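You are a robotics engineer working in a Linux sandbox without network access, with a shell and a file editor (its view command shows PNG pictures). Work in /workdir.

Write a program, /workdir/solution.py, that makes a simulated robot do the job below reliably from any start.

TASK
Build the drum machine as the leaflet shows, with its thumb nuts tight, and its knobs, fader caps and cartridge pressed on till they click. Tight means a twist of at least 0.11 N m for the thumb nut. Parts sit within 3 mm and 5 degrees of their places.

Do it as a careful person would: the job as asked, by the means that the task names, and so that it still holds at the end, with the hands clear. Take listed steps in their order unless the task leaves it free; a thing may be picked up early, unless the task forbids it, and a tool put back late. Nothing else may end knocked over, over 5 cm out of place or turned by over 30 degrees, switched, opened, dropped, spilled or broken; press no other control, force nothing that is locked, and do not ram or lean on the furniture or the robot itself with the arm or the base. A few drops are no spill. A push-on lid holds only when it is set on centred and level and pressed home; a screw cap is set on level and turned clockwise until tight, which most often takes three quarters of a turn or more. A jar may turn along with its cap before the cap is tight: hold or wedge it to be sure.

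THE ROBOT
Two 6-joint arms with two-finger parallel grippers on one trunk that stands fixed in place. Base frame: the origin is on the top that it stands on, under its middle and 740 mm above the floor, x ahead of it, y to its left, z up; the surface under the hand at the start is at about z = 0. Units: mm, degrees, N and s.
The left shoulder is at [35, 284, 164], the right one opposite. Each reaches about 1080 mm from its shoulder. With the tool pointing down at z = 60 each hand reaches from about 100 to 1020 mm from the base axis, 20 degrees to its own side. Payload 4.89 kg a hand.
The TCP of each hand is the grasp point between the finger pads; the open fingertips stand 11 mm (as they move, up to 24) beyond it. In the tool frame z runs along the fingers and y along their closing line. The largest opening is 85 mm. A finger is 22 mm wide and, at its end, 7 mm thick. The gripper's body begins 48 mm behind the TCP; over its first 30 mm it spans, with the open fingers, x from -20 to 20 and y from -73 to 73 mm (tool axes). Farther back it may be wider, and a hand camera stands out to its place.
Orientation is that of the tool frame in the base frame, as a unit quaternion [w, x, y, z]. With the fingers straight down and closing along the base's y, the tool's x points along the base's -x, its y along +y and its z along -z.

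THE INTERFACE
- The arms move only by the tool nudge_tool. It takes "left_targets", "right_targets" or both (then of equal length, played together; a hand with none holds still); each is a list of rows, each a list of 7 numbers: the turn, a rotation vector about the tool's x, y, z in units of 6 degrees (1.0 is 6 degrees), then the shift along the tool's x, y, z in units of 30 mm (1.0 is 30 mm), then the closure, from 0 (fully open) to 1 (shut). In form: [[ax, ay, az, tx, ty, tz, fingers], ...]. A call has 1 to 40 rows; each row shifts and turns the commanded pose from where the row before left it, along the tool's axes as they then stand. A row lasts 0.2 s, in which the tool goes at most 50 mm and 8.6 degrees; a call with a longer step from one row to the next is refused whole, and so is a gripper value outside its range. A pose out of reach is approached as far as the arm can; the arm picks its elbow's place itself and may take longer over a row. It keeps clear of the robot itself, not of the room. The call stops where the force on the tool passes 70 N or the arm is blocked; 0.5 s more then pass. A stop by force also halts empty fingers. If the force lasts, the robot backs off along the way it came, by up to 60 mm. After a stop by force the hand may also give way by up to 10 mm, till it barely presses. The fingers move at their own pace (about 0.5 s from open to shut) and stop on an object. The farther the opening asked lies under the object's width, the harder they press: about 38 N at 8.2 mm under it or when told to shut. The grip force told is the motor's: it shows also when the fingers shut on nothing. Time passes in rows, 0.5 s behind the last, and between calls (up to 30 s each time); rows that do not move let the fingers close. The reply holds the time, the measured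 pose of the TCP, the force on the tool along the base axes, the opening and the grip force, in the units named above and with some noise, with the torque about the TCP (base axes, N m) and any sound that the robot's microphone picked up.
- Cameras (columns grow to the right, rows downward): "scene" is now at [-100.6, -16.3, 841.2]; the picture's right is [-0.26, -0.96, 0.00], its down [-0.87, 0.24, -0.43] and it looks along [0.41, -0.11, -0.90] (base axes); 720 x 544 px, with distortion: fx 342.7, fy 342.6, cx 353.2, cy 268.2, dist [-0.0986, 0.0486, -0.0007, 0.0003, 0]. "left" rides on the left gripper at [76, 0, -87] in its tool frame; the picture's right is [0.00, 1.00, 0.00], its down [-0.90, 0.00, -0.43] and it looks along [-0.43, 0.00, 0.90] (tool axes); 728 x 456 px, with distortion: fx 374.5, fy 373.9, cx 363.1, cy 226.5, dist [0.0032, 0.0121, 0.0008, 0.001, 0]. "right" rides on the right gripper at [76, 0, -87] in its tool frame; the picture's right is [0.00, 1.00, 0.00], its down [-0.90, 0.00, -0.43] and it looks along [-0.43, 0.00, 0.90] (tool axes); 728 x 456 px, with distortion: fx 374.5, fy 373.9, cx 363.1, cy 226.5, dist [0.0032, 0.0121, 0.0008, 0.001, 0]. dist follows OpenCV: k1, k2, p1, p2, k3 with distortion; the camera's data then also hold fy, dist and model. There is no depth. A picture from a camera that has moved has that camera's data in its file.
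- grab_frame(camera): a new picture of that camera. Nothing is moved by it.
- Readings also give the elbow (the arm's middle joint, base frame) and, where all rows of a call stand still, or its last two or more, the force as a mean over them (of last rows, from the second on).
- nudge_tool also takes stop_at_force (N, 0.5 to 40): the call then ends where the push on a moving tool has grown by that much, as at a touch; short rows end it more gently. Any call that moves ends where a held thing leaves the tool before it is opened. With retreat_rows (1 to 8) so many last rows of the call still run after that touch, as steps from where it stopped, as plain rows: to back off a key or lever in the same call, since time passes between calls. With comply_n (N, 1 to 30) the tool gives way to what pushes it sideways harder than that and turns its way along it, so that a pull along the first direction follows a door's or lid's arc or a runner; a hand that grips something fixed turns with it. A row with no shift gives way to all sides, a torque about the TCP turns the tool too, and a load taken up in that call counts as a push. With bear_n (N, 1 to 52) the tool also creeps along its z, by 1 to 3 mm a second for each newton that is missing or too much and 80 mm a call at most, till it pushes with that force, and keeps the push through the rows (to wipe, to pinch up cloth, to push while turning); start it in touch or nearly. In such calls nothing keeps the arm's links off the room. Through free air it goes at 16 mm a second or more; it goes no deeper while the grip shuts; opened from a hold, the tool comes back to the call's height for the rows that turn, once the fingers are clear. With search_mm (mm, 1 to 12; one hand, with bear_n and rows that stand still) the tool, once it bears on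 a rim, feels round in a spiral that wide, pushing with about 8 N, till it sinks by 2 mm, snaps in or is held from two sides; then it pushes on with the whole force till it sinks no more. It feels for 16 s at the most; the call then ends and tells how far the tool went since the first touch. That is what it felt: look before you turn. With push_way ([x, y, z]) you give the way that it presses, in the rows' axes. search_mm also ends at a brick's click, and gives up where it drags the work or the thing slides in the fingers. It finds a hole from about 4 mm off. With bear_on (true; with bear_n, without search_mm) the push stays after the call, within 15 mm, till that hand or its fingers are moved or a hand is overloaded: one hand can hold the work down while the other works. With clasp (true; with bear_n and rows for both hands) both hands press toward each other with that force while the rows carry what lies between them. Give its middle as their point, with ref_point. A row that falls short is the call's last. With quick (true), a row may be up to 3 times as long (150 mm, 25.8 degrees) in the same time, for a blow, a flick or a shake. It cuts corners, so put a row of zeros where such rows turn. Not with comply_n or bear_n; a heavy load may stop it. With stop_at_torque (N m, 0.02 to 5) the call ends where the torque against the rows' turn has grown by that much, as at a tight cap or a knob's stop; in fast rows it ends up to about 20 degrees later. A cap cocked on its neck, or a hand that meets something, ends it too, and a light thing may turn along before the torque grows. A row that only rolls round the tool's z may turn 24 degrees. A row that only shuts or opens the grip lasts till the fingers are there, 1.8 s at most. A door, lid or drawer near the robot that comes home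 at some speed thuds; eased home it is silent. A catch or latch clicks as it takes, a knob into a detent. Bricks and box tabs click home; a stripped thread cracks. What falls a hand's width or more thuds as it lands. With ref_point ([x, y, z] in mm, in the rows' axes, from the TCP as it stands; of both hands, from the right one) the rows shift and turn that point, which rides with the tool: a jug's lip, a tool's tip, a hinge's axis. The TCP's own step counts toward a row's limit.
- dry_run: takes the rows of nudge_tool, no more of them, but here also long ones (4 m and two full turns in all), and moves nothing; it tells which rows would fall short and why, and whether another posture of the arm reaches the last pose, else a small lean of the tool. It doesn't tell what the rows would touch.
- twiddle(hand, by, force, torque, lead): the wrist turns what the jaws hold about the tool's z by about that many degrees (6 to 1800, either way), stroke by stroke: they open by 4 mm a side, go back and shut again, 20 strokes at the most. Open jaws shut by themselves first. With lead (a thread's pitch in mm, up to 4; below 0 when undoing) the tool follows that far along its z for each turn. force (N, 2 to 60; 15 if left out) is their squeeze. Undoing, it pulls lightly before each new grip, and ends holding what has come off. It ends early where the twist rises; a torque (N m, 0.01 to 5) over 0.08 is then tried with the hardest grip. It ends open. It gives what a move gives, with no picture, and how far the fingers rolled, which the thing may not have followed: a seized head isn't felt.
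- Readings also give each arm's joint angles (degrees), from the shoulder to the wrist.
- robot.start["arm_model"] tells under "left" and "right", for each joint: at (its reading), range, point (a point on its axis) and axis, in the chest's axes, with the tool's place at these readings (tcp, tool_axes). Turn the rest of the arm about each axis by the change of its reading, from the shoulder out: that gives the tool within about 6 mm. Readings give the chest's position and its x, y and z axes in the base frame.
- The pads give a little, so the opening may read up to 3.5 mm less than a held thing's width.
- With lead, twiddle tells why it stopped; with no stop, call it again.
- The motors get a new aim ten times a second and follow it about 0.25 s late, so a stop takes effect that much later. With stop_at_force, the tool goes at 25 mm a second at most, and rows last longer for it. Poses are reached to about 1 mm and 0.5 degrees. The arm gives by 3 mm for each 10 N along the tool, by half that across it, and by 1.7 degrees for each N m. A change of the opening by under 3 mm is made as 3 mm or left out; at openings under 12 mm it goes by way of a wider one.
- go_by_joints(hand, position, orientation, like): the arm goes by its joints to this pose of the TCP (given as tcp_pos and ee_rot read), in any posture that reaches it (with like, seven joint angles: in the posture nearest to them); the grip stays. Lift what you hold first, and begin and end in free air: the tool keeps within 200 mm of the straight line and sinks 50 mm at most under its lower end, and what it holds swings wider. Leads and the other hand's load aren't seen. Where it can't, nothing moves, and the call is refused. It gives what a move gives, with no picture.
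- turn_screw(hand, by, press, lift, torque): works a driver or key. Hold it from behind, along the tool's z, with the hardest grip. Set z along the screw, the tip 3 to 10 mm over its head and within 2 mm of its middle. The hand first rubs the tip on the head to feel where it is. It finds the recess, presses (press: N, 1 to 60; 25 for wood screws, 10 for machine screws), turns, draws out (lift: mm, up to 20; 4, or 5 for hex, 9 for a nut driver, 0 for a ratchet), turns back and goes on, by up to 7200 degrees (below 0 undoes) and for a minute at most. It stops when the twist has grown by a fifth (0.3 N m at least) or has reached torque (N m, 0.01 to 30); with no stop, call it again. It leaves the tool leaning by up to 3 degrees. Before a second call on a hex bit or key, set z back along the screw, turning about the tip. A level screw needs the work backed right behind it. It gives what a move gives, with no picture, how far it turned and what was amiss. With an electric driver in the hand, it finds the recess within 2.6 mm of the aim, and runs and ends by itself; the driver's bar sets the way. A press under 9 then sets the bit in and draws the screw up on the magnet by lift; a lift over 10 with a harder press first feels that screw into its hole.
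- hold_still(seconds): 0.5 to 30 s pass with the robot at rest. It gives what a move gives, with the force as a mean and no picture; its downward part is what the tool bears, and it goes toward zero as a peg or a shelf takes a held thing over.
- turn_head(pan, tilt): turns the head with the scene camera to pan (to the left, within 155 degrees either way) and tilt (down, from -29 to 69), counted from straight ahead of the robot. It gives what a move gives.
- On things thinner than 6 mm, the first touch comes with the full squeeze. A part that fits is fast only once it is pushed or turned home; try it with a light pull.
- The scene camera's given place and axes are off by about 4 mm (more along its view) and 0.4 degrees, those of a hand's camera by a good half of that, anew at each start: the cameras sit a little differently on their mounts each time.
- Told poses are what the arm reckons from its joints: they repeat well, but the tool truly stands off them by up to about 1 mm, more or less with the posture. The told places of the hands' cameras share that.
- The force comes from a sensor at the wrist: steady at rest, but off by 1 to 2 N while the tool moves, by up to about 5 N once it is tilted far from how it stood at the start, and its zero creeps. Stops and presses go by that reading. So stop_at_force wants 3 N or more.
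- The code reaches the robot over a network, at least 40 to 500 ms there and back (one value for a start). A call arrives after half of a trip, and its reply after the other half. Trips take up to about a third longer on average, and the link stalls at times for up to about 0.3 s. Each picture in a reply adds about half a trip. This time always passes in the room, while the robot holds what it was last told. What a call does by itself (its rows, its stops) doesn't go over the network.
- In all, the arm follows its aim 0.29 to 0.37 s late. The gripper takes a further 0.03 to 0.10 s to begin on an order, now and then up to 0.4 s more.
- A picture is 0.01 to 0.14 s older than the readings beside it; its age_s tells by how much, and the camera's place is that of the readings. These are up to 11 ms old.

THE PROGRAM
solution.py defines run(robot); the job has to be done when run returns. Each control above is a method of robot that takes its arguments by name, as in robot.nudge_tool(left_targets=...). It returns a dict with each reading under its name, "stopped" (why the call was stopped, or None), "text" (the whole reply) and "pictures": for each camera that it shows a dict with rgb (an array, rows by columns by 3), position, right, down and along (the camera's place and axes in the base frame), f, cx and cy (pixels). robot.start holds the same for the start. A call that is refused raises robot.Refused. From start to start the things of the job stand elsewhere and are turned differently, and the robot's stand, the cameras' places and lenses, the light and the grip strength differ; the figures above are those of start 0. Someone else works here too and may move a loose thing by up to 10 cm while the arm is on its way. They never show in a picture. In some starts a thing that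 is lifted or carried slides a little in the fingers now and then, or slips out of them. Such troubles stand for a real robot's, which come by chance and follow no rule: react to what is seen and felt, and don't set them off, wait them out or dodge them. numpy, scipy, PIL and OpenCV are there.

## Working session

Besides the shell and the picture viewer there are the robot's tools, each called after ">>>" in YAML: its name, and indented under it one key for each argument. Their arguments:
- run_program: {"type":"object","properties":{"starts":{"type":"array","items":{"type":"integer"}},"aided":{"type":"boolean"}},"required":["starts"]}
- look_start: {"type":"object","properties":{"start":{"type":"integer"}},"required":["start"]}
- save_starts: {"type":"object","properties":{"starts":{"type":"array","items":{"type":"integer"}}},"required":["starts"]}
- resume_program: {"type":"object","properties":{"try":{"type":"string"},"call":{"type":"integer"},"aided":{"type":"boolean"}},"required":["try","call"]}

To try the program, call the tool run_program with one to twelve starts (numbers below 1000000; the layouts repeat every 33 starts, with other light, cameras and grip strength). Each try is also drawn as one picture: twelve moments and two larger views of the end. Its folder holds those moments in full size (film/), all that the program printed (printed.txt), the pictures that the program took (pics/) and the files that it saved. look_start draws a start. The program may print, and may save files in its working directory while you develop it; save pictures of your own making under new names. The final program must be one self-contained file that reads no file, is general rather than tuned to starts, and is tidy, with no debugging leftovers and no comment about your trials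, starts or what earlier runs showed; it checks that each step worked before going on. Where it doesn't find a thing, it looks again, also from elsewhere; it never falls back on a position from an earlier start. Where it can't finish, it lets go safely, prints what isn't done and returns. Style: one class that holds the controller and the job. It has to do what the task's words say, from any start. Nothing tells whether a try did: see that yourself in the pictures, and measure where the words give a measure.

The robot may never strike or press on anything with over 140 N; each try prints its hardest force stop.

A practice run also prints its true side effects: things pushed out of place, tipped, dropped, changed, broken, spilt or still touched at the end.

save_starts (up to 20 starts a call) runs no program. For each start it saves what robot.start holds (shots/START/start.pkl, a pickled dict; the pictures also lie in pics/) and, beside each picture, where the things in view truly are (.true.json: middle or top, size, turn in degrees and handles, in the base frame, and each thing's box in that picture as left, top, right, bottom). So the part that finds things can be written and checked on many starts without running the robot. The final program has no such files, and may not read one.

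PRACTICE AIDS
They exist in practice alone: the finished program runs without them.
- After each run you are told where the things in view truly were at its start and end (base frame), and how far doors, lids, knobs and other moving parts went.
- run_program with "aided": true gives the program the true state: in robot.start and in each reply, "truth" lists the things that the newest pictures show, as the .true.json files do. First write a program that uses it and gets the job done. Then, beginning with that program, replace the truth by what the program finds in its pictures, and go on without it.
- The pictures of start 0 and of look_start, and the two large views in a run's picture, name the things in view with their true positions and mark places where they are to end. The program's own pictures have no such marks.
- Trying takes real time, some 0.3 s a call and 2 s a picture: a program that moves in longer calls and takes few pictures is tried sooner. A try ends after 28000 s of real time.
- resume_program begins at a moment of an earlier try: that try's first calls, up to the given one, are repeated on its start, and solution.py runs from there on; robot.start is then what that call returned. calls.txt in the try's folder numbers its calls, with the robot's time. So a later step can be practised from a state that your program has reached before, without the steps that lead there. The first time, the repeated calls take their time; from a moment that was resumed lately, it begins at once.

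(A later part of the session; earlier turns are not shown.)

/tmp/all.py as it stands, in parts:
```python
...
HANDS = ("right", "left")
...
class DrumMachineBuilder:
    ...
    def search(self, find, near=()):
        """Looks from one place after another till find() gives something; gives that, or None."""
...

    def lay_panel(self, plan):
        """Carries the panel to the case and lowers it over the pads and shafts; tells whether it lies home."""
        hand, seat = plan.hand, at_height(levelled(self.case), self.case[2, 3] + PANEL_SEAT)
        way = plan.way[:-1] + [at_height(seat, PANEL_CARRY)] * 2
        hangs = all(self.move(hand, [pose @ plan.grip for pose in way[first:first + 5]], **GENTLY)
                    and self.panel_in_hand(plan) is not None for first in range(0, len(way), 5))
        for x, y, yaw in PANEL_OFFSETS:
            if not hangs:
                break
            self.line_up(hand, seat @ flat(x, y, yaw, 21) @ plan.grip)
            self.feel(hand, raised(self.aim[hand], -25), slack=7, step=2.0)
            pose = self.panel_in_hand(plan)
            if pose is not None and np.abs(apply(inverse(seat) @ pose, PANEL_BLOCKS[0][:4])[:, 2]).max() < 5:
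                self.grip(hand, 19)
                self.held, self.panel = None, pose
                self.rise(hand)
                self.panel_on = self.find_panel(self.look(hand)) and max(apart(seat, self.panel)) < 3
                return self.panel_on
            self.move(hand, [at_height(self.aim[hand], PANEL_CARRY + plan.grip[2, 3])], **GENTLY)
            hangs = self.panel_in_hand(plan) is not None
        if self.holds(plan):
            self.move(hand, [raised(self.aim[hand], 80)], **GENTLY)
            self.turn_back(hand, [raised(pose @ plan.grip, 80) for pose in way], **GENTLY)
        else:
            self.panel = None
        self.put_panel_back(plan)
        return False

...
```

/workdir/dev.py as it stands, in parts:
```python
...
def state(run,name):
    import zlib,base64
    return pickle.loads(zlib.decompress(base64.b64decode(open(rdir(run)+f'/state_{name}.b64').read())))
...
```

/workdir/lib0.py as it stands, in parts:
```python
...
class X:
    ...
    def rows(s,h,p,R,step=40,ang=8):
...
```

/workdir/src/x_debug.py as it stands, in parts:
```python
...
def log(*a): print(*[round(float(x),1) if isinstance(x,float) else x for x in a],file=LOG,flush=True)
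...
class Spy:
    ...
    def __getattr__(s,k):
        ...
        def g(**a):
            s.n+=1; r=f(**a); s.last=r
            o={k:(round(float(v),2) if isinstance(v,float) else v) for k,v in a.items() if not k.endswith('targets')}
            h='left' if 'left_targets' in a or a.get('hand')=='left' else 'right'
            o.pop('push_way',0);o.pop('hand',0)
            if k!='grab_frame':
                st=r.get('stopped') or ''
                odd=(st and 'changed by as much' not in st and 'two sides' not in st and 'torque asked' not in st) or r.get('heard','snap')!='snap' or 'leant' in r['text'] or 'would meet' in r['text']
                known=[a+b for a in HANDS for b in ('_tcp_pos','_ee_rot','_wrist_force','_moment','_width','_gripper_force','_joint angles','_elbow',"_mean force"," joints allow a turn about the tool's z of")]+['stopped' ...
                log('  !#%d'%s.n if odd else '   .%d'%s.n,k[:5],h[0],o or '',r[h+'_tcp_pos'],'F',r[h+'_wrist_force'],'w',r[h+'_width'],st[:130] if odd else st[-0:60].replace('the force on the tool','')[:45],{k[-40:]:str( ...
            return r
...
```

View /workdir/view/a.png

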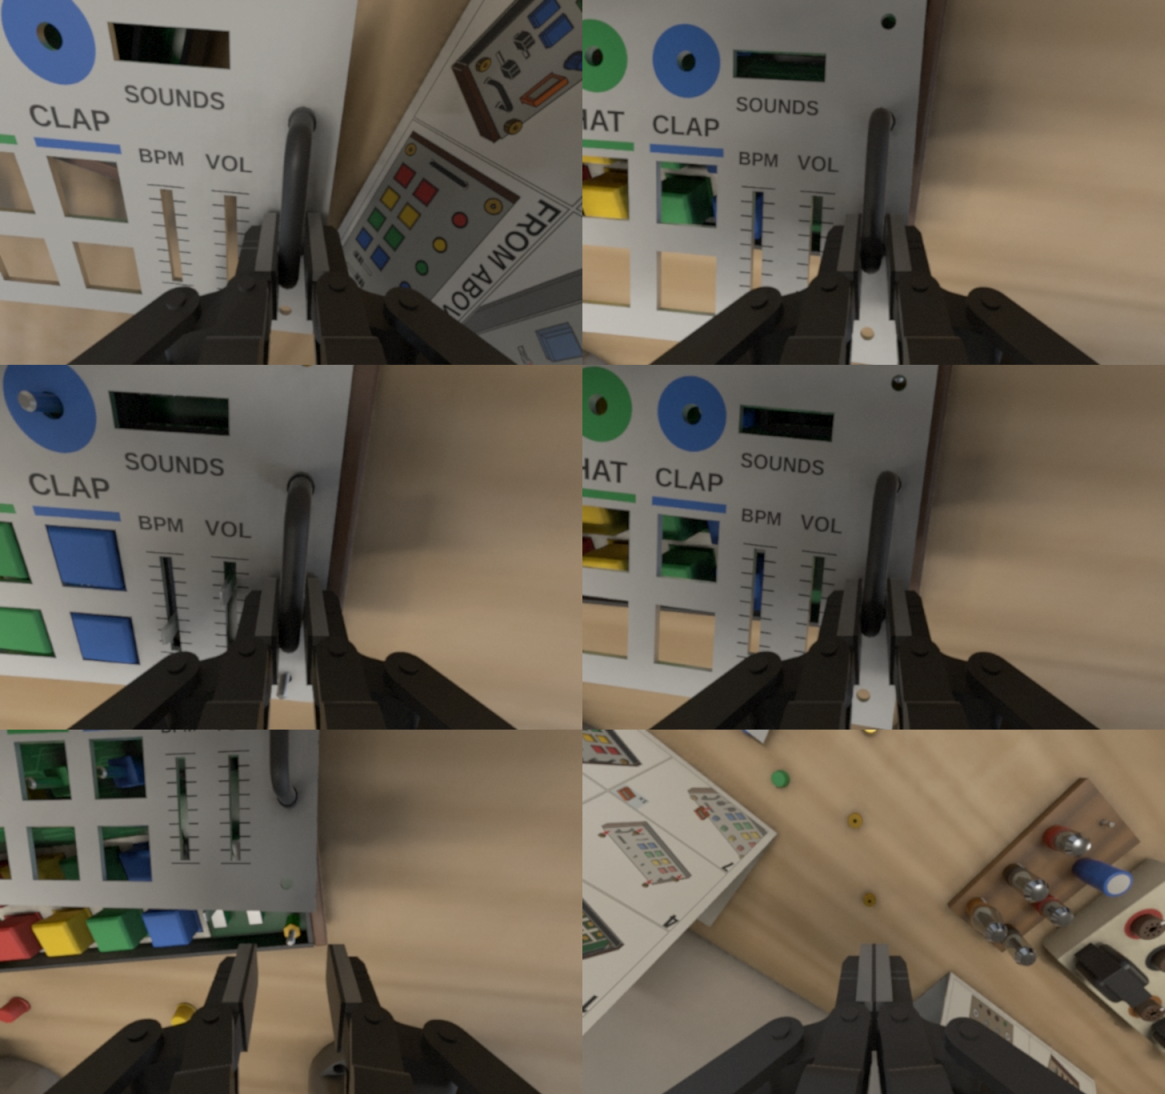

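```bash
cd /workdir; cat > s1.py <<'EOF'
from dev import *
import re
for f in sorted(glob.glob('runs/03[23578]_*/log.txt')+glob.glob('runs/040_*/log.txt')+glob.glob('runs/028_*/log.txt')):
    run=f.split('/')[1];rows=[];cur=None
    try: gf=max(state(run,'0%d'%k)['vars']['reading'][h+'_gripper_force'] for k in (1,2,3) for h in HANDS)
    except Exception: gf=0
    for l in open(f):
        if l.startswith(' panel #'): cur=[l.split()[2][0],[],0];rows.append(cur)
        if cur is None: continue
        m=re.match(r' *panel in hand #\d+ (None|\(array\(\[([^\]]*)\]\), array\(\[([^\]]*)\])',l)
        if m: cur[1].append(None if m[1]=='None' else np.array((m[2]+','+m[3]).split(','),float))
        m=re.search(r' w (10\.\d|9\.\d)',l)
        if m and not cur[1]: cur[2]=m[1]
        if 'lay_panel' in l: cur.append('ok' if 'True' in l else 'FAIL');cur=None
    for r in rows:
        if not r[1]: continue
        g=r[1];g0=g[0]
        print(run.replace('_start',':'),'F%.0f'%gf,r[0],'w',r[2],'' if g0 is None else 'x%+.0f y%.1f yaw%+.0f'%(np.sign(g0[0]),g0[1],g0[5]),'pitch',' '.join('--' if x is None else '%.1f'%x[4] for x in g),'dyaw','' if g0 is None else '%.1f'%([x for x in g if x is not None][-1][5]-g0[5]),*r[3:])
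EOF
python3 s1.py
```

```text
028:0 F30 l w 10.4 x+1 y-21.5 yaw-89 pitch 0.3 0.6 0.8 1.0 1.0 dyaw 1.9 ok
028:1 F36 r w 10.5 x+1 y21.5 yaw+89 pitch 0.1 0.1 -- dyaw -0.5 FAIL
028:1 F36 r w 10.5 x+1 y22.0 yaw+89 pitch 0.4 0.4 0.3 0.8 0.9 dyaw -5.6 ok
028:10 F23 l w 10.6 x+1 y-22.2 yaw-88 pitch 0.1 0.1 0.4 0.6 0.5 dyaw 1.9 ok
028:11 F28 r w 10.5  pitch -- dyaw 
028:11 F28 r w 10.5  pitch -- dyaw 
028:11 F28 r w 10.5 x-1 y22.0 yaw-89 pitch 0.0 0.1 0.1 -- dyaw 1.5 FAIL
028:11 F28 r w 10.5 x-1 y22.4 yaw-89 pitch -0.0 0.1 0.2 -0.2 -0.1 dyaw 4.6 ok
028:12 F31 r w 10.6 x-1 y-22.6 yaw+89 pitch -0.4 -0.4 -0.4 -0.3 -0.8 dyaw -0.6 ok
028:17 F33 r w 10.3 x+1 y-21.5 yaw+91 pitch 0.1 0.1 0.1 -0.0 -0.3 dyaw 0.6 ok
028:4 F23 r w 10.4 x-1 y-22.3 yaw+88 pitch -0.5 -0.6 -0.6 -0.5 -0.6 dyaw -0.8 ok
028:6 F29 r w 10.4 x-1 y22.3 yaw+91 pitch 0.0 0.0 0.0 -0.1 -0.1 dyaw 0.3 ok
032:14 F24 r w 10.5 x+1 y22.4 yaw+89 pitch -0.0 -0.0 -0.1 -0.1 -0.1 -0.2 dyaw -1.5 ok
032:15 F27 r w 10.3 x-1 y20.9 yaw+91 pitch -0.3 -0.2 -0.3 -0.4 -0.4 -0.4 dyaw 0.2 ok
032:16 F26 r w 10.4 x-1 y23.0 yaw+91 pitch -0.2 -0.2 -0.2 -0.2 -0.2 -0.0 dyaw 0.3 ok
032:18 F32 r w 10.5 x-1 y-22.8 yaw+89 pitch -0.2 -0.3 -0.3 -0.3 -0.2 -0.5 dyaw -0.4 ok
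032:19 F30 r w 10.5 x+1 y21.4 yaw-91 pitch -0.0 -0.0 0.1 0.1 0.0 0.3 dyaw -3.8 ok
032:20 F29 l w 10.4 x+1 y-21.5 yaw+91 pitch -0.1 -0.2 -- dyaw 0.1 FAIL
032:20 F29 l w 10.4 x+1 y-21.7 yaw-89 pitch 0.1 0.1 0.6 1.0 1.0 1.1 dyaw 2.9 ok
032:21 F24 l w 10.5 x+1 y-21.4 yaw-89 pitch 0.1 0.1 0.2 0.3 0.3 0.5 dyaw 1.9 ok
033:13 F36 r w 10.6 x+1 y21.7 yaw+90 pitch 0.2 0.2 0.2 0.2 0.2 0.4 dyaw -0.6 ok
033:22 F27 r w 10.5 x+1 y21.8 yaw+89 pitch 0.2 0.2 0.1 0.5 0.5 0.7 dyaw -5.3 ok
033:23 F32 r w 10.2 x-1 y22.4 yaw+90 pitch 0.3 0.2 0.2 0.1 0.2 0.4 dyaw 0.5 ok
033:25 F30 r w 10.5 x+1 y22.5 yaw+89 pitch 0.1 0.6 1.1 15.8 28.4 28.7 41.5 41.1 dyaw -14.9 ok
033:26 F28 r w 10.4 x+1 y21.9 yaw+89 pitch 0.2 0.6 0.9 1.2 1.2 1.5 dyaw -6.6 ok
033:27 F35 r w 10.4 x+1 y-22.0 yaw+90 pitch -0.3 -0.4 -0.4 -0.4 -0.4 -0.6 dyaw 1.0 ok
033:28 F27 r w 10.3 x-1 y-22.7 yaw+88 pitch -0.1 -0.0 -0.1 -0.0 -0.1 -0.3 dyaw -0.6 ok
035:29 F30 r w 10.6 x+1 y22.4 yaw+90 pitch 0.4 0.4 0.1 0.0 0.1 0.4 dyaw -3.8 ok
035:3 F27 l w 10.2 x-1 y-22.5 yaw+89 pitch -0.0 -0.1 -0.1 -0.1 -0.1 -0.1 dyaw -0.9 ok
035:30 F36 r w 10.4 x-1 y23.3 yaw+90 pitch 0.7 0.6 0.7 1.0 1.0 1.0 dyaw 5.1 ok
035:31 F31 r w 10.5 x-1 y-22.4 yaw+89 pitch 0.1 0.1 0.1 0.1 0.1 0.1 dyaw -0.3 ok
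037:23 F32 r w 10.2 x-1 y22.7 yaw+90 pitch 0.3 0.2 0.3 0.1 0.2 0.1 dyaw 0.5 ok
037:24 F23 r w 10.4 x-1 y-22.8 yaw+88 pitch 0.1 0.1 0.1 0.1 0.1 0.1 dyaw -0.7 ok
037:30 F36 r w 10.4 x-1 y-20.8 yaw+89 pitch 0.1 -0.2 -- dyaw -2.0 FAIL
037:30 F36 r w 10.4 x-1 y22.8 yaw+90 pitch 0.6 0.6 0.7 1.1 1.0 1.0 dyaw 5.1 ok
037:32 F28 r w 10.4 x-1 y-22.3 yaw+88 pitch -0.2 -0.2 -0.2 -0.3 -0.3 -0.6 dyaw -0.8 ok
038:100 F30 r w 10.5 x+1 y21.7 yaw+89 pitch 0.1 0.0 0.4 0.8 0.8 0.5 dyaw -6.4 ok
038:101 F28 r w 10.4 x+1 y22.0 yaw+90 pitch 0.0 0.0 -0.0 -0.0 0.0 0.1 dyaw -3.6 ok
038:102 F24 l w 10.4 x-1 y-22.3 yaw+89 pitch 0.1 0.1 0.2 0.0 0.0 0.0 dyaw -0.6 ok
038:103 F25 r w 10.3 x-1 y21.1 yaw+91 pitch 0.1 0.0 -0.0 -0.1 -0.1 0.1 dyaw 1.2 ok
038:104 F27 r w 10.4 x+1 y23.2 yaw+89 pitch 0.1 0.2 0.4 0.7 0.7 1.1 dyaw -6.2 ok
038:105 F27 r w 10.5 x-1 y22.2 yaw+91 pitch -0.2 -0.2 -0.2 -0.3 -0.3 -0.2 dyaw 0.4 ok
038:106 F22 r w 10.5 x-1 y-22.3 yaw+89 pitch -0.0 0.1 0.1 0.0 0.1 0.0 dyaw -2.0 ok
038:107 F35 r w 10.4 x-1 y-21.8 yaw+89 pitch -0.2 -0.2 -0.2 -0.1 -0.2 -0.2 dyaw -0.7 ok
038:108 F30 r w 10.5 x-1 y-21.4 yaw+88 pitch -0.1 -0.1 -0.0 -0.2 -0.3 -0.4 dyaw -0.9 ok
038:110 F31 r w 10.4  pitch -- dyaw 
038:110 F31 r w 10.4 x-1 y-21.8 yaw+89 pitch -0.2 -- dyaw 0.0 FAIL
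038:110 F31 r w 10.4  pitch -- dyaw 
038:110 F31 r w 10.4 x-1 y-21.6 yaw+88 pitch -0.1 -0.1 -0.3 -0.2 -0.2 -0.4 dyaw -1.2 ok
038:111 F35 r w 10.4 x-1 y-21.8 yaw+89 pitch -0.2 -0.2 -0.2 -0.3 -0.3 -0.2 dyaw -0.6 ok
040:112 F36 r w 10.3 x+1 y21.8 yaw+90 pitch 0.4 0.4 0.4 0.4 0.4 0.7 dyaw -2.0 ok
040:113 F27 r w 10.4 x-1 y-21.2 yaw+89 pitch 0.0 0.1 0.0 0.0 -0.0 -0.2 dyaw -0.7 ok
040:114 F35 r w 10.4 x-1 y21.7 yaw+90 pitch -0.1 -0.1 -0.1 -0.2 -0.2 -0.4 dyaw 0.2 ok
040:115 F26 r w 10.5 x-1 y22.4 yaw+91 pitch -0.0 -0.0 -0.0 -0.1 -0.1 0.2 dyaw 0.3 ok
040:116 F29 r w 10.5 x+1 y-21.6 yaw+91 pitch -0.4 -0.3 -0.6 -- dyaw 1.2 FAIL
040:116 F29 r w 10.5 x+1 y-22.1 yaw+91 pitch -0.3 -0.3 -0.5 -0.9 -0.8 -1.3 dyaw 1.9 ok
040:117 F30 r w 10.4 x-1 y-22.0 yaw+88 pitch 0.0 -0.0 -0.1 -0.1 -0.1 -0.6 dyaw -0.6 ok
040:118 F31 r w 10.4 x+1 y22.1 yaw-91 pitch -0.2 -0.2 -0.2 0.1 0.1 0.1 dyaw -1.4 ok
040:119 F29 l w 10.2 x+1 y-20.9 yaw-88 pitch -0.3 -0.3 0.6 -- dyaw 2.0 FAIL
040:119 F29 l w 10.2 x+1 y-20.8 yaw-89 pitch 0.1 0.2 0.8 1.3 1.3 2.5 -- dyaw 2.1 FAIL
040:120 F24 l w 10.4 x+1 y-20.5 yaw+91 pitch 0.4 0.4 -0.3 -2.1 -2.2 -2.2 dyaw 2.8 ok
040:121 F26 r w 10.3 x+1 y-21.6 yaw-88 pitch 0.3 0.4 0.5 0.5 0.5 0.6 dyaw 1.5 ok
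040:122 F35 r w 10.4 x-1 y22.5 yaw+90 pitch 0.2 0.2 0.2 0.2 0.2 0.2 dyaw 0.4 ok
040:123 F26 r w 10.4 x-1 y-21.7 yaw+88 pitch -0.1 -0.1 -0.1 -0.1 -0.2 -0.4 dyaw -0.7 ok
```

```bash
cd /workdir && cat build.sh && wc -l src/*.py && cat src/g_job.py
```

```text
#!/bin/bash
# build.sh                      -> final
# build.sh dev [run:state|-] [until] [script.py]
cd /workdir
cat src/[a-g]_*.py > solution.py
if [ "$1" = dev ]; then
  cat src/x_debug.py >> solution.py
  echo "VERBOSE=${V:-0};CUT=${CUT:-70};UNTIL=${3:-99}" >> solution.py
  if [ -n "$2" ] && [ "$2" != - ]; then
    f=$(ls runs/${2%%:*}/state_${2##*:}.b64); echo "STATE='$(cat $f)'" >> solution.py
    python3 -c "import pickle,zlib,base64;print('resume','$f',pickle.loads(zlib.decompress(base64.b64decode(open('$f').read())))['n'])"
  else echo "STATE=None" >> solution.py; fi
  [ -n "$4" ] && cat $4 >> solution.py
fi
python3 -m py_compile solution.py
   173 src/a_geom.py
    60 src/b_body.py
   249 src/c_see.py
   245 src/d_kit.py
   436 src/e_room.py
   328 src/f_robot.py
   439 src/g_job.py
   108 src/x_debug.py
  2038 total

    # ------------------------------------------------------------ carrying a part

    def plan_part(self, part, seat):
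        """A plan that takes the part to its seat or, where that is better, first to a free spot on the table."""
        room, kind = self.room(without=part), part.kind
        goals, idle = [(goal, 0) for goal in alike(kind, self.case @ seat)], self.parked()

        def direct(part):
            if kind == "nut":
                return (plan_carry(part, upright_grips(kind, [0]), goals, room, idle, (0, 40, 80, 120, 160))
                        or plan_carry(part, upright_grips(kind, [0]), goals, room, idle, (0, 40)))
            return plan_carry(part, upright_grips(kind), goals, room, idle)

        if lean(part.pose) > 30:
            return plan_standing_up(part, room, idle)
        plan = direct(part)
        if plan is not None:
            plan.seat = inverse(self.case) @ plan.goal
        if plan is None or plan.cost > 20:
            grips = upright_grips(kind) + upright_grips(kind, (-12, 12, -24, 24, -36), 5)
            relay = plan_carry(part, grips, set_down_poses(kind, free_spots(room)), room, idle)
            onward = relay and direct(SimpleNamespace(pose=relay.goal, failed=[]))
            if onward:
                relay.cost += onward.cost + 15
                return cheapest([plan, relay])
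        return plan

    def take(self, plan):
        """Looks at the part from close by and picks it up; tells whether it is in the hand."""
        hand, part, opening = plan.hand, plan.part, plan.width + 12
        before, part.seen = part.pose, False
        if self.travel(hand, above(before @ plan.grip), opening, [before @ plan.grip]):
            self.take_stock(self.look(hand))
        if part.seen:
            pick, (distance, angle) = part.pose @ plan.grip, apart(before, part.pose)
            if distance > 8 or angle > 15 or pose_cost(hand, pick, opening, self.room(part)) > plan.pick_cost + 15:
                return False
            self.pick_up(plan)
        part.failed.append(eye_above(before @ plan.grip))
        if self.held is not None or len(part.failed) > 3:
            self.forget(part)
        return self.held is not None

    def pick_up(self, plan):
        """Goes down to the part from above it and lifts it, unless it is fast on the machine."""
        hand, pick = plan.hand, plan.part.pose @ plan.grip
        off = stand_off(pick)
        down = self.move(hand, [at_height(off, CARRY - 25)]) and self.feel(hand, off)
        if down and (off is pick or self.feel(hand, pick)):
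            on_machine = (self.floor_at(plan.part.pose[:3, 3]) or 0) > PANEL_THICKNESS
            if self.grasp(plan, plan.part.pose) and on_machine:
                lifted = raised(self.aim[hand], 10)
                if not (self.feel(hand, lifted, 4) or self.feel(hand, lifted, 4)):
                    self.let_go(plan)
        if off is not pick:
            self.move(hand, [at_height(off, self.aim[hand][2, 3] + 20)], step=10.0)
        self.rise(hand)

    def forget(self, part):
        self.loose = [other for other in self.loose if other is not part]

    def grasp(self, plan, pose):
        """Shuts the fingers on the thing at this pose; opens them again if it is not between them."""
        opening = self.opening[plan.hand]
        plan.grip = inverse(pose) @ self.tool(plan.hand)
        plan.grip[:3, 3] -= plan.grip[:3, 1] * (plan.grip[:3, 1] @ plan.grip[:3, 3])
        self.grip(plan.hand, 0)
        self.held = plan
        if not self.holds(plan):
            self.grip(plan.hand, opening)
        return self.held is not None

    def holds(self, plan):
        if not -plan.play < self.width(plan.hand) - plan.width < 2:
            self.held = None
        return self.held is not None

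    def let_go(self, plan):
        self.grip(plan.hand, plan.width + 6)
        self.held = None

    def bring(self, plan, goal):
        """Carries the held part to above goal; tells whether it got there."""
        pose = goal @ plan.grip
        arrived = self.holds(plan) and self.travel(plan.hand, at_height(pose, CARRY), then=[pose])
        return self.holds(plan) and arrived

    def set_down(self, plan, goal=None):
        """Sets the held part on the table, at goal or else where it can; tells whether it was not lost on the way."""
        hand, part = plan.hand, plan.part
        for _ in range(4):
            if goal is None:
                room = self.room()
                goals = [pose for pose, _ in tipped_poses(part.kind, free_spots(room), plan.grip, (0, -90, 90, 180))]
                goal = min(goals, key=lambda pose: pose_cost(hand, pose @ plan.grip, plan.width + 6, room))
            pose = goal @ plan.grip
            if self.bring(plan, goal) and self.move(hand, [raised(pose, 65)]):
                self.feel(hand, raised(pose, -1), slack=4)
            held, down = self.holds(plan), self.tool(hand)[2, 3] < pose[2, 3] + max(9, 0.4 * length_of(part.kind))
            if held and down:
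                self.let_go(plan)
                part.pose, part.scale, part.failed = goal if lean(goal) > 45 else levelled(goal), 0.0, []
                self.loose.append(part)
            self.rise(hand)
            if down or not held:
                return held
            self.clutter |= stamp(placed(goal, SHAPES[part.kind])) > 0
            goal = None
        raise RuntimeError(f"the {part.colour} {part.kind} could not be set down")

    def recover(self, kind, colour, point):
        """Finds a part that has gone astray near a point and stands it on the table; tells whether that worked."""
        failed = []
        for _ in range(8):
            part = self.find_fallen(kind, colour, point)
            if part is None:
                break
            on_table = corners_of(kind, part.pose)[:, 2].min() < 4 and self.floor_at(part.pose[:3, 3]) == 0
            if on_table and part.pose[2, 2] > 0.9:
                part.pose = levelled(part.pose)
                self.loose.append(part)
                return True
            part.failed = failed
            plan = plan_standing_up(part, self.room(), self.parked())
            if plan is None:
                break
            pick = part.pose @ plan.grip
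            if self.travel(plan.hand, above(pick), plan.width + 12, [pick]):
                self.pick_up(plan)
            failed = [*failed[-3:], eye_above(pick)]
            if self.held is not None:
                self.set_down(plan, plan.goal)
                self.forget(part)
                failed = []
            point = self.aim[plan.hand][:2, 3]
        return False

    # ------------------------------------------------------------ fitting a part

    def hover(self, plan):
        """Brings the held part over its seat and measures the case from there or higher up; tells if that worked."""
        hand = plan.hand

        def measure(height):
            self.rise(hand, height)
            held = placed(self.tool(hand) @ inverse(plan.grip), SHAPES[plan.part.kind])
            return self.find_case(self.look(hand), held)

        for _ in range(3):
            before = self.case
            if not (self.bring(plan, before @ plan.seat) and (measure(0) or measure(300))):
                break
            if max(apart(before, self.case)) < 6:
                return True
            if pose_cost(hand, self.case @ plan.seat @ plan.grip, plan.width + 6, self.room()) > 150:
                break
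        return False

    def bear(self, hand, force, **options):
        """Presses straight down."""
        way = [float(value) for value in -self.aim[hand][2, :3]]
        self.move(hand, [self.aim[hand]] * 5, bear_n=force, push_way=way, **options)

    def insert(self, plan):
        """Feels the held part into its fit; tells whether it went in."""
        hand, rule, goal = plan.hand, KINDS[plan.part.kind], self.case @ plan.seat @ plan.grip

        def height():
            return self.tool(hand)[2, 3] - goal[2, 3] - rule.rest

        self.sounds = ""
        self.move(hand, [at_height(goal, CARRY - 20)])
        if not self.line_up(hand, raised(goal, rule.rim + 12)):
            return False
        self.feel(hand, raised(self.aim[hand], -rule.rim - 15), 5, slack=rule.rest + 6)
        if not self.holds(plan) or (height() < 2.5 and not rule.snaps):
            return self.holds(plan)
        self.bear(hand, 25 if rule.snaps else 8, search_mm=3)
        sank = "snap" in self.sounds or "two sides" in (self.reading["stopped"] or "")
        return self.holds(plan) and (sank or height() < (7 if plan.part.kind == "pad" else 2.5))

    def twiddle(self, hand, turns, **options):
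        """Turns a nut clockwise, or back, for as many strokes as one call takes; gives by how many turns."""
        self.listen(self.robot.twiddle(hand=hand, by=360 * turns, lead=float(np.copysign(PITCH, turns)), **options))
        self.aim[hand], self.opening[hand] = self.tool(hand), self.width(hand)
        return abs(float(self.reading.get("fingers rolled", 0))) / 360

    def screw_down(self, plan):
        """Turns the nut on its stud till it is tight; where the fingers slip, a lower twist that is enough will do."""
        hand, turns = plan.hand, 0.0
        self.line_up(hand, at_height(self.tool(hand), (self.case @ plan.seat @ plan.grip)[2, 3] + KINDS["nut"].rest))
        for limit, torque in ((7.2, 0.2), (8.0, 0.16), (8.8, 0.14)):
            while turns < limit - 0.1:
                turns += max(0.3, self.twiddle(hand, min(5.0, limit - turns), torque=torque))
                if "torque asked" in (self.reading["stopped"] or ""):
                    return True
        return False

    def touch_top(self, plan):
        """Sets the shut fingertips on the part and gives how far its top stands over where it belongs."""
        hand, top = plan.hand, length_of(plan.part.kind)
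        pose = self.aim[hand].copy()
        pose[:3, 3] = apply(self.case @ plan.seat, [0, 0, top]) - tip_reach(0) * pose[:3, 2]
        pose = raised(pose, 11 * np.sin(np.radians(lean(pose))))
        over = max(pose[2, 3] + 20, self.aim[hand][2, 3] + 3)
        self.move(hand, [at_height(self.aim[hand], over + 2), at_height(pose, over)], step=15.0)
        self.grip(hand, 0)
        self.feel(hand, raised(pose, -6), 4, slack=8)
        return self.tool(hand)[2, 3] - pose[2, 3]

    def make_fast(self, plan):
        """Lets go of the part and screws or presses it home; gives whether it is home, and how high it stands."""
        kind = plan.part.kind
        self.let_go(plan)
        tight = kind != "nut" or self.screw_down(plan)
        self.let_go(plan)
        excess = self.touch_top(plan)
        if KINDS[kind].snaps and -3 < excess < 9 and (excess > 1 or "snap" not in self.sounds):
            self.bear(plan.hand, 32)
            excess = self.touch_top(plan)
        return tight and -3 < excess < 2, excess

    def take_off(self, plan, excess):
        """Takes a part that is not home off its fit again; tells whether it is in the hand."""
        hand, pose = plan.hand, raised(self.case @ plan.seat, max(excess, 0))
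        self.move(hand, [raised(self.aim[hand], 10)])
        self.travel(hand, at_height(pose @ plan.grip, CARRY), plan.width + (6 if excess < 2 else 10))
        if self.line_up(hand, pose @ plan.grip) and self.grasp(plan, pose) and plan.part.kind == "nut":
            turns = max(excess, 0) / PITCH
            while turns < 7.5:
                turns += max(0.3, self.twiddle(hand, max(-5.0, turns - 7.6), force=25))
            self.grip(hand, 0)
        self.move(hand, [raised(self.aim[hand], 25)], step=5.0)
        return self.holds(plan)

    def fell_on_seat(self, plan):
        """Feels whether a part that has slipped out right over its seat has dropped onto it."""
        aside = np.linalg.norm((self.aim[plan.hand] - self.case @ plan.seat @ plan.grip)[:2, 3])
        return aside < 15 and not self.holds(plan) and self.touch_top(plan) > KINDS[plan.part.kind].rest - 4.5

    def put_on(self, plan):
        """Takes the held part to its seat on the machine and makes it fast; tells whether that worked.

        A pad that has dropped into its well feels the same on any side, so it is taken out again to be looked at."""
        for _ in range(3):
            over = self.hover(plan)
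            went_in = over and self.insert(plan)
            fell = not went_in and self.fell_on_seat(plan)
            if went_in or fell:
                home, excess = self.make_fast(plan)
                if home and (went_in or plan.part.kind != "pad"):
                    self.rise(plan.hand)
                    self.fitted.append(SimpleNamespace(kind=plan.part.kind, colour=plan.part.colour, pose=plan.seat))
                    return True
                self.take_off(plan, excess)
            self.rise(plan.hand)
            if fell or not over:
                break
        if self.holds(plan):
            self.set_down(plan)
        return False

    def fit_part(self, kind, colour, seat):
        def known():
            return [part for part in self.loose if (part.kind, part.colour) == (kind, colour)]

        def best_plan():
            return (cheapest(self.plan_part(part, seat) for part in known() if lean(part.pose) < 30)
                    or cheapest(self.plan_part(part, seat) for part in known() if lean(part.pose) >= 30))

        last, vain_searches = [], 0
        for _ in range(14):
            self.locate_case()
            plan = self.search(best_plan, [part.pose[:2, 3] for part in known()] + last)
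            if plan is None:
                vain_searches += 1
                for part in known():
                    self.forget(part)
                if vain_searches > 2 or not self.recover(kind, colour, (last or [self.case[:2, 3]])[0]):
                    raise RuntimeError(f"no {colour} {kind} was found that a hand can carry")
                continue
            taken = self.take(plan)
            if taken and plan.seat is not None and self.put_on(plan):
                return
            astray = taken and (plan.seat is not None or not self.set_down(plan, plan.goal))
            last = [self.aim[plan.hand][:2, 3]]
            if astray:
                self.forget(plan.part)
                self.recover(kind, colour, last[0])
        raise RuntimeError(f"the {colour} {kind} did not go on")

    # ------------------------------------------------------------ the panel

    def find_panel(self, view):
        """Measures the loose panel in a view; tells whether that worked."""
        tipping = 0.2 if self.panel[2, 3] < 10 else 2.0
        fit = refind(view, PANEL_EDGES, self.panel, [3, 3, 1.5, tipping, tipping, 1]) or find_loose_panel(view)
        self.panel = fit.pose if fit else None
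        return fit is not None

    def panel_in_hand(self, plan):
        """Measures how the held panel hangs in the hand; gives its pose, or None."""
        view = self.look(plan.hand)
        fit = find_held_panel(view, plan.grip)
        if not self.holds(plan) or fit is None:
            return None
        plan.grip = plan.grip @ inverse(fit.pose) @ view.tool
        return view.tool @ inverse(plan.grip)

    def take_panel(self, plan):
        """Measures the case, then the panel, and lifts the panel; tells whether it hangs well in the hand."""
        hand, case, panel = plan.hand, self.case, self.panel
        if panel[2, 3] < 10 and not (self.travel(hand, at_height(case @ plan.grip, CARRY), 30)
                                     and self.find_case(self.look(hand)) and max(apart(case, self.case)) < 8):
            return False
        if not (self.travel(hand, at_height(panel @ plan.pick, CARRY), 30, [pose @ plan.grip for pose in plan.way])
                and self.find_panel(self.look(hand)) and max(apart(panel, self.panel)) < 8):
            return False
        plan.start = levelled(self.panel) if panel[2, 3] < 10 else self.panel
        self.make_way(hand, [pose @ plan.grip for pose in plan.way], map(panel_body, plan.way))
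        self.move(hand, [at_height(plan.start @ plan.pick, CARRY - 15)])
        if self.line_up(hand, raised(plan.start @ plan.pick, 6)):
            self.grip(hand, 15)
            self.feel(hand, raised(self.aim[hand], -12), 4, slack=8)
            self.grip(hand, 0)
            self.held = plan
        if self.holds(plan):
            self.move(hand, [raised(self.aim[hand], 25), plan.way[0] @ plan.grip], **GENTLY)
            pose = self.panel_in_hand(plan)
            if pose is not None and lean(pose) < 8:
                return True
        self.put_panel_back(plan)
        return False

    def put_panel_back(self, plan):
        """Lowers the panel, if it is held, to where it was taken from, and lifts the hand off it."""
        if self.holds(plan):
            self.feel(plan.hand, raised(plan.start @ plan.grip, -1), slack=4)
        self.grip(plan.hand, 30)
        self.held = None
        self.rise(plan.hand)

    def lay_panel(self, plan):
        """Carries the panel to the case and lowers it over the pads and shafts; tells whether it lies home."""
        hand, seat = plan.hand, at_height(levelled(self.case), self.case[2, 3] + PANEL_SEAT)
        way = plan.way[:-1] + [at_height(seat, PANEL_CARRY)] * 2
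        hangs = all(self.move(hand, [pose @ plan.grip for pose in way[first:first + 5]], **GENTLY)
                    and self.panel_in_hand(plan) is not None for first in range(0, len(way), 5))
        for x, y, yaw in PANEL_OFFSETS:
            if not hangs:
                break
            self.line_up(hand, seat @ flat(x, y, yaw, 21) @ plan.grip)
            self.feel(hand, raised(self.aim[hand], -25), slack=7, step=2.0)
            pose = self.panel_in_hand(plan)
            if pose is not None and np.abs(apply(inverse(seat) @ pose, PANEL_BLOCKS[0][:4])[:, 2]).max() < 5:
                self.grip(hand, 19)
                self.held, self.panel = None, pose
                self.rise(hand)
                self.panel_on = self.find_panel(self.look(hand)) and max(apart(seat, self.panel)) < 3
                return self.panel_on
            self.move(hand, [at_height(self.aim[hand], PANEL_CARRY + plan.grip[2, 3])], **GENTLY)
            hangs = self.panel_in_hand(plan) is not None
        if self.holds(plan):
            self.move(hand, [raised(self.aim[hand], 80)], **GENTLY)
            self.turn_back(hand, [raised(pose @ plan.grip, 80) for pose in way], **GENTLY)
        else:
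            self.panel = None
        self.put_panel_back(plan)
        return False

    def fit_panel(self):
        def best_plan():
            if self.panel is None:
                return None
            return plan_panel(self.panel, raised(self.case, PANEL_SEAT), self.room(without=self.panel))

        for attempt in range(10):
            self.locate_case()
            plan = self.search(best_plan)
            if plan is None:
                raise RuntimeError("the panel was not found where a hand can carry it")
            if plan.cost > 20 and attempt == 0:
                self.scout("right", 300, max(self.panel[1, 3], table_end(self.bare) + 150), -90)
            elif self.take_panel(plan) and self.lay_panel(plan):
                self.bare |= spread_out(stamp(placed(plan.start, PANEL_BLOCKS)), 10) > 0
                return
        raise RuntimeError("the panel did not go on")

    # ------------------------------------------------------------ the job

    def survey(self):
        for hand in HANDS:
            back = self.aim[hand].copy()
            back[0, 3], back[2, 3] = min(back[0, 3], 420), 380
            self.move(hand, [back], 0)
        for place in SURVEY:
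            self.scout(*place)
        self.locate_case()
        self.clutter = other_work(self.bare, self.blocks())
        for hand in HANDS[::-1]:
            self.calibrate(hand)

    def steps(self):
        yield "survey", self.survey
        for (x, colour), y in itertools.product(zip(COLUMNS, COLOURS), WELL_ROWS):
            yield f"{colour} pad", functools.partial(self.fit_part, "pad", colour, shift(x, y, BOARD))
        yield "panel", self.fit_panel
        for x, y in STUDS:
            yield "thumb nut", functools.partial(self.fit_part, "nut", "yellow", shift(x, y, 37))
        for x, colour in zip(COLUMNS, COLOURS):
            yield f"{colour} knob", functools.partial(self.fit_part, "knob", colour, shift(x, POT_ROW, 38))
        for x, y in LEVERS:
            yield "fader cap", functools.partial(self.fit_part, "cap", "black", flat(x, y, 90, 38))
        yield "cartridge", functools.partial(self.fit_part, "cartridge", "orange", shift(*SOCKET, 12.7))

    def clear_away(self):
        """Lowers what is still held till it rests, lets go of it and lifts both hands clear."""
        if self.held is not None:
            self.feel(self.held.hand, at_height(self.aim[self.held.hand], 0))
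            self.let_go(self.held)
        for hand in HANDS:
            self.rise(hand, 260)

    def build(self):
        steps = list(self.steps())
        try:
            while steps:
                steps[0][1]()
                del steps[0]
        except (RuntimeError, self.robot.Refused) as trouble:
            print(f"Stopped: {trouble}. Not done: {', '.join(name for name, _ in steps)}.")
        else:
            print("The drum machine is built.")
        self.clear_away()


def run(robot):
    DrumMachineBuilder(robot).build()
```

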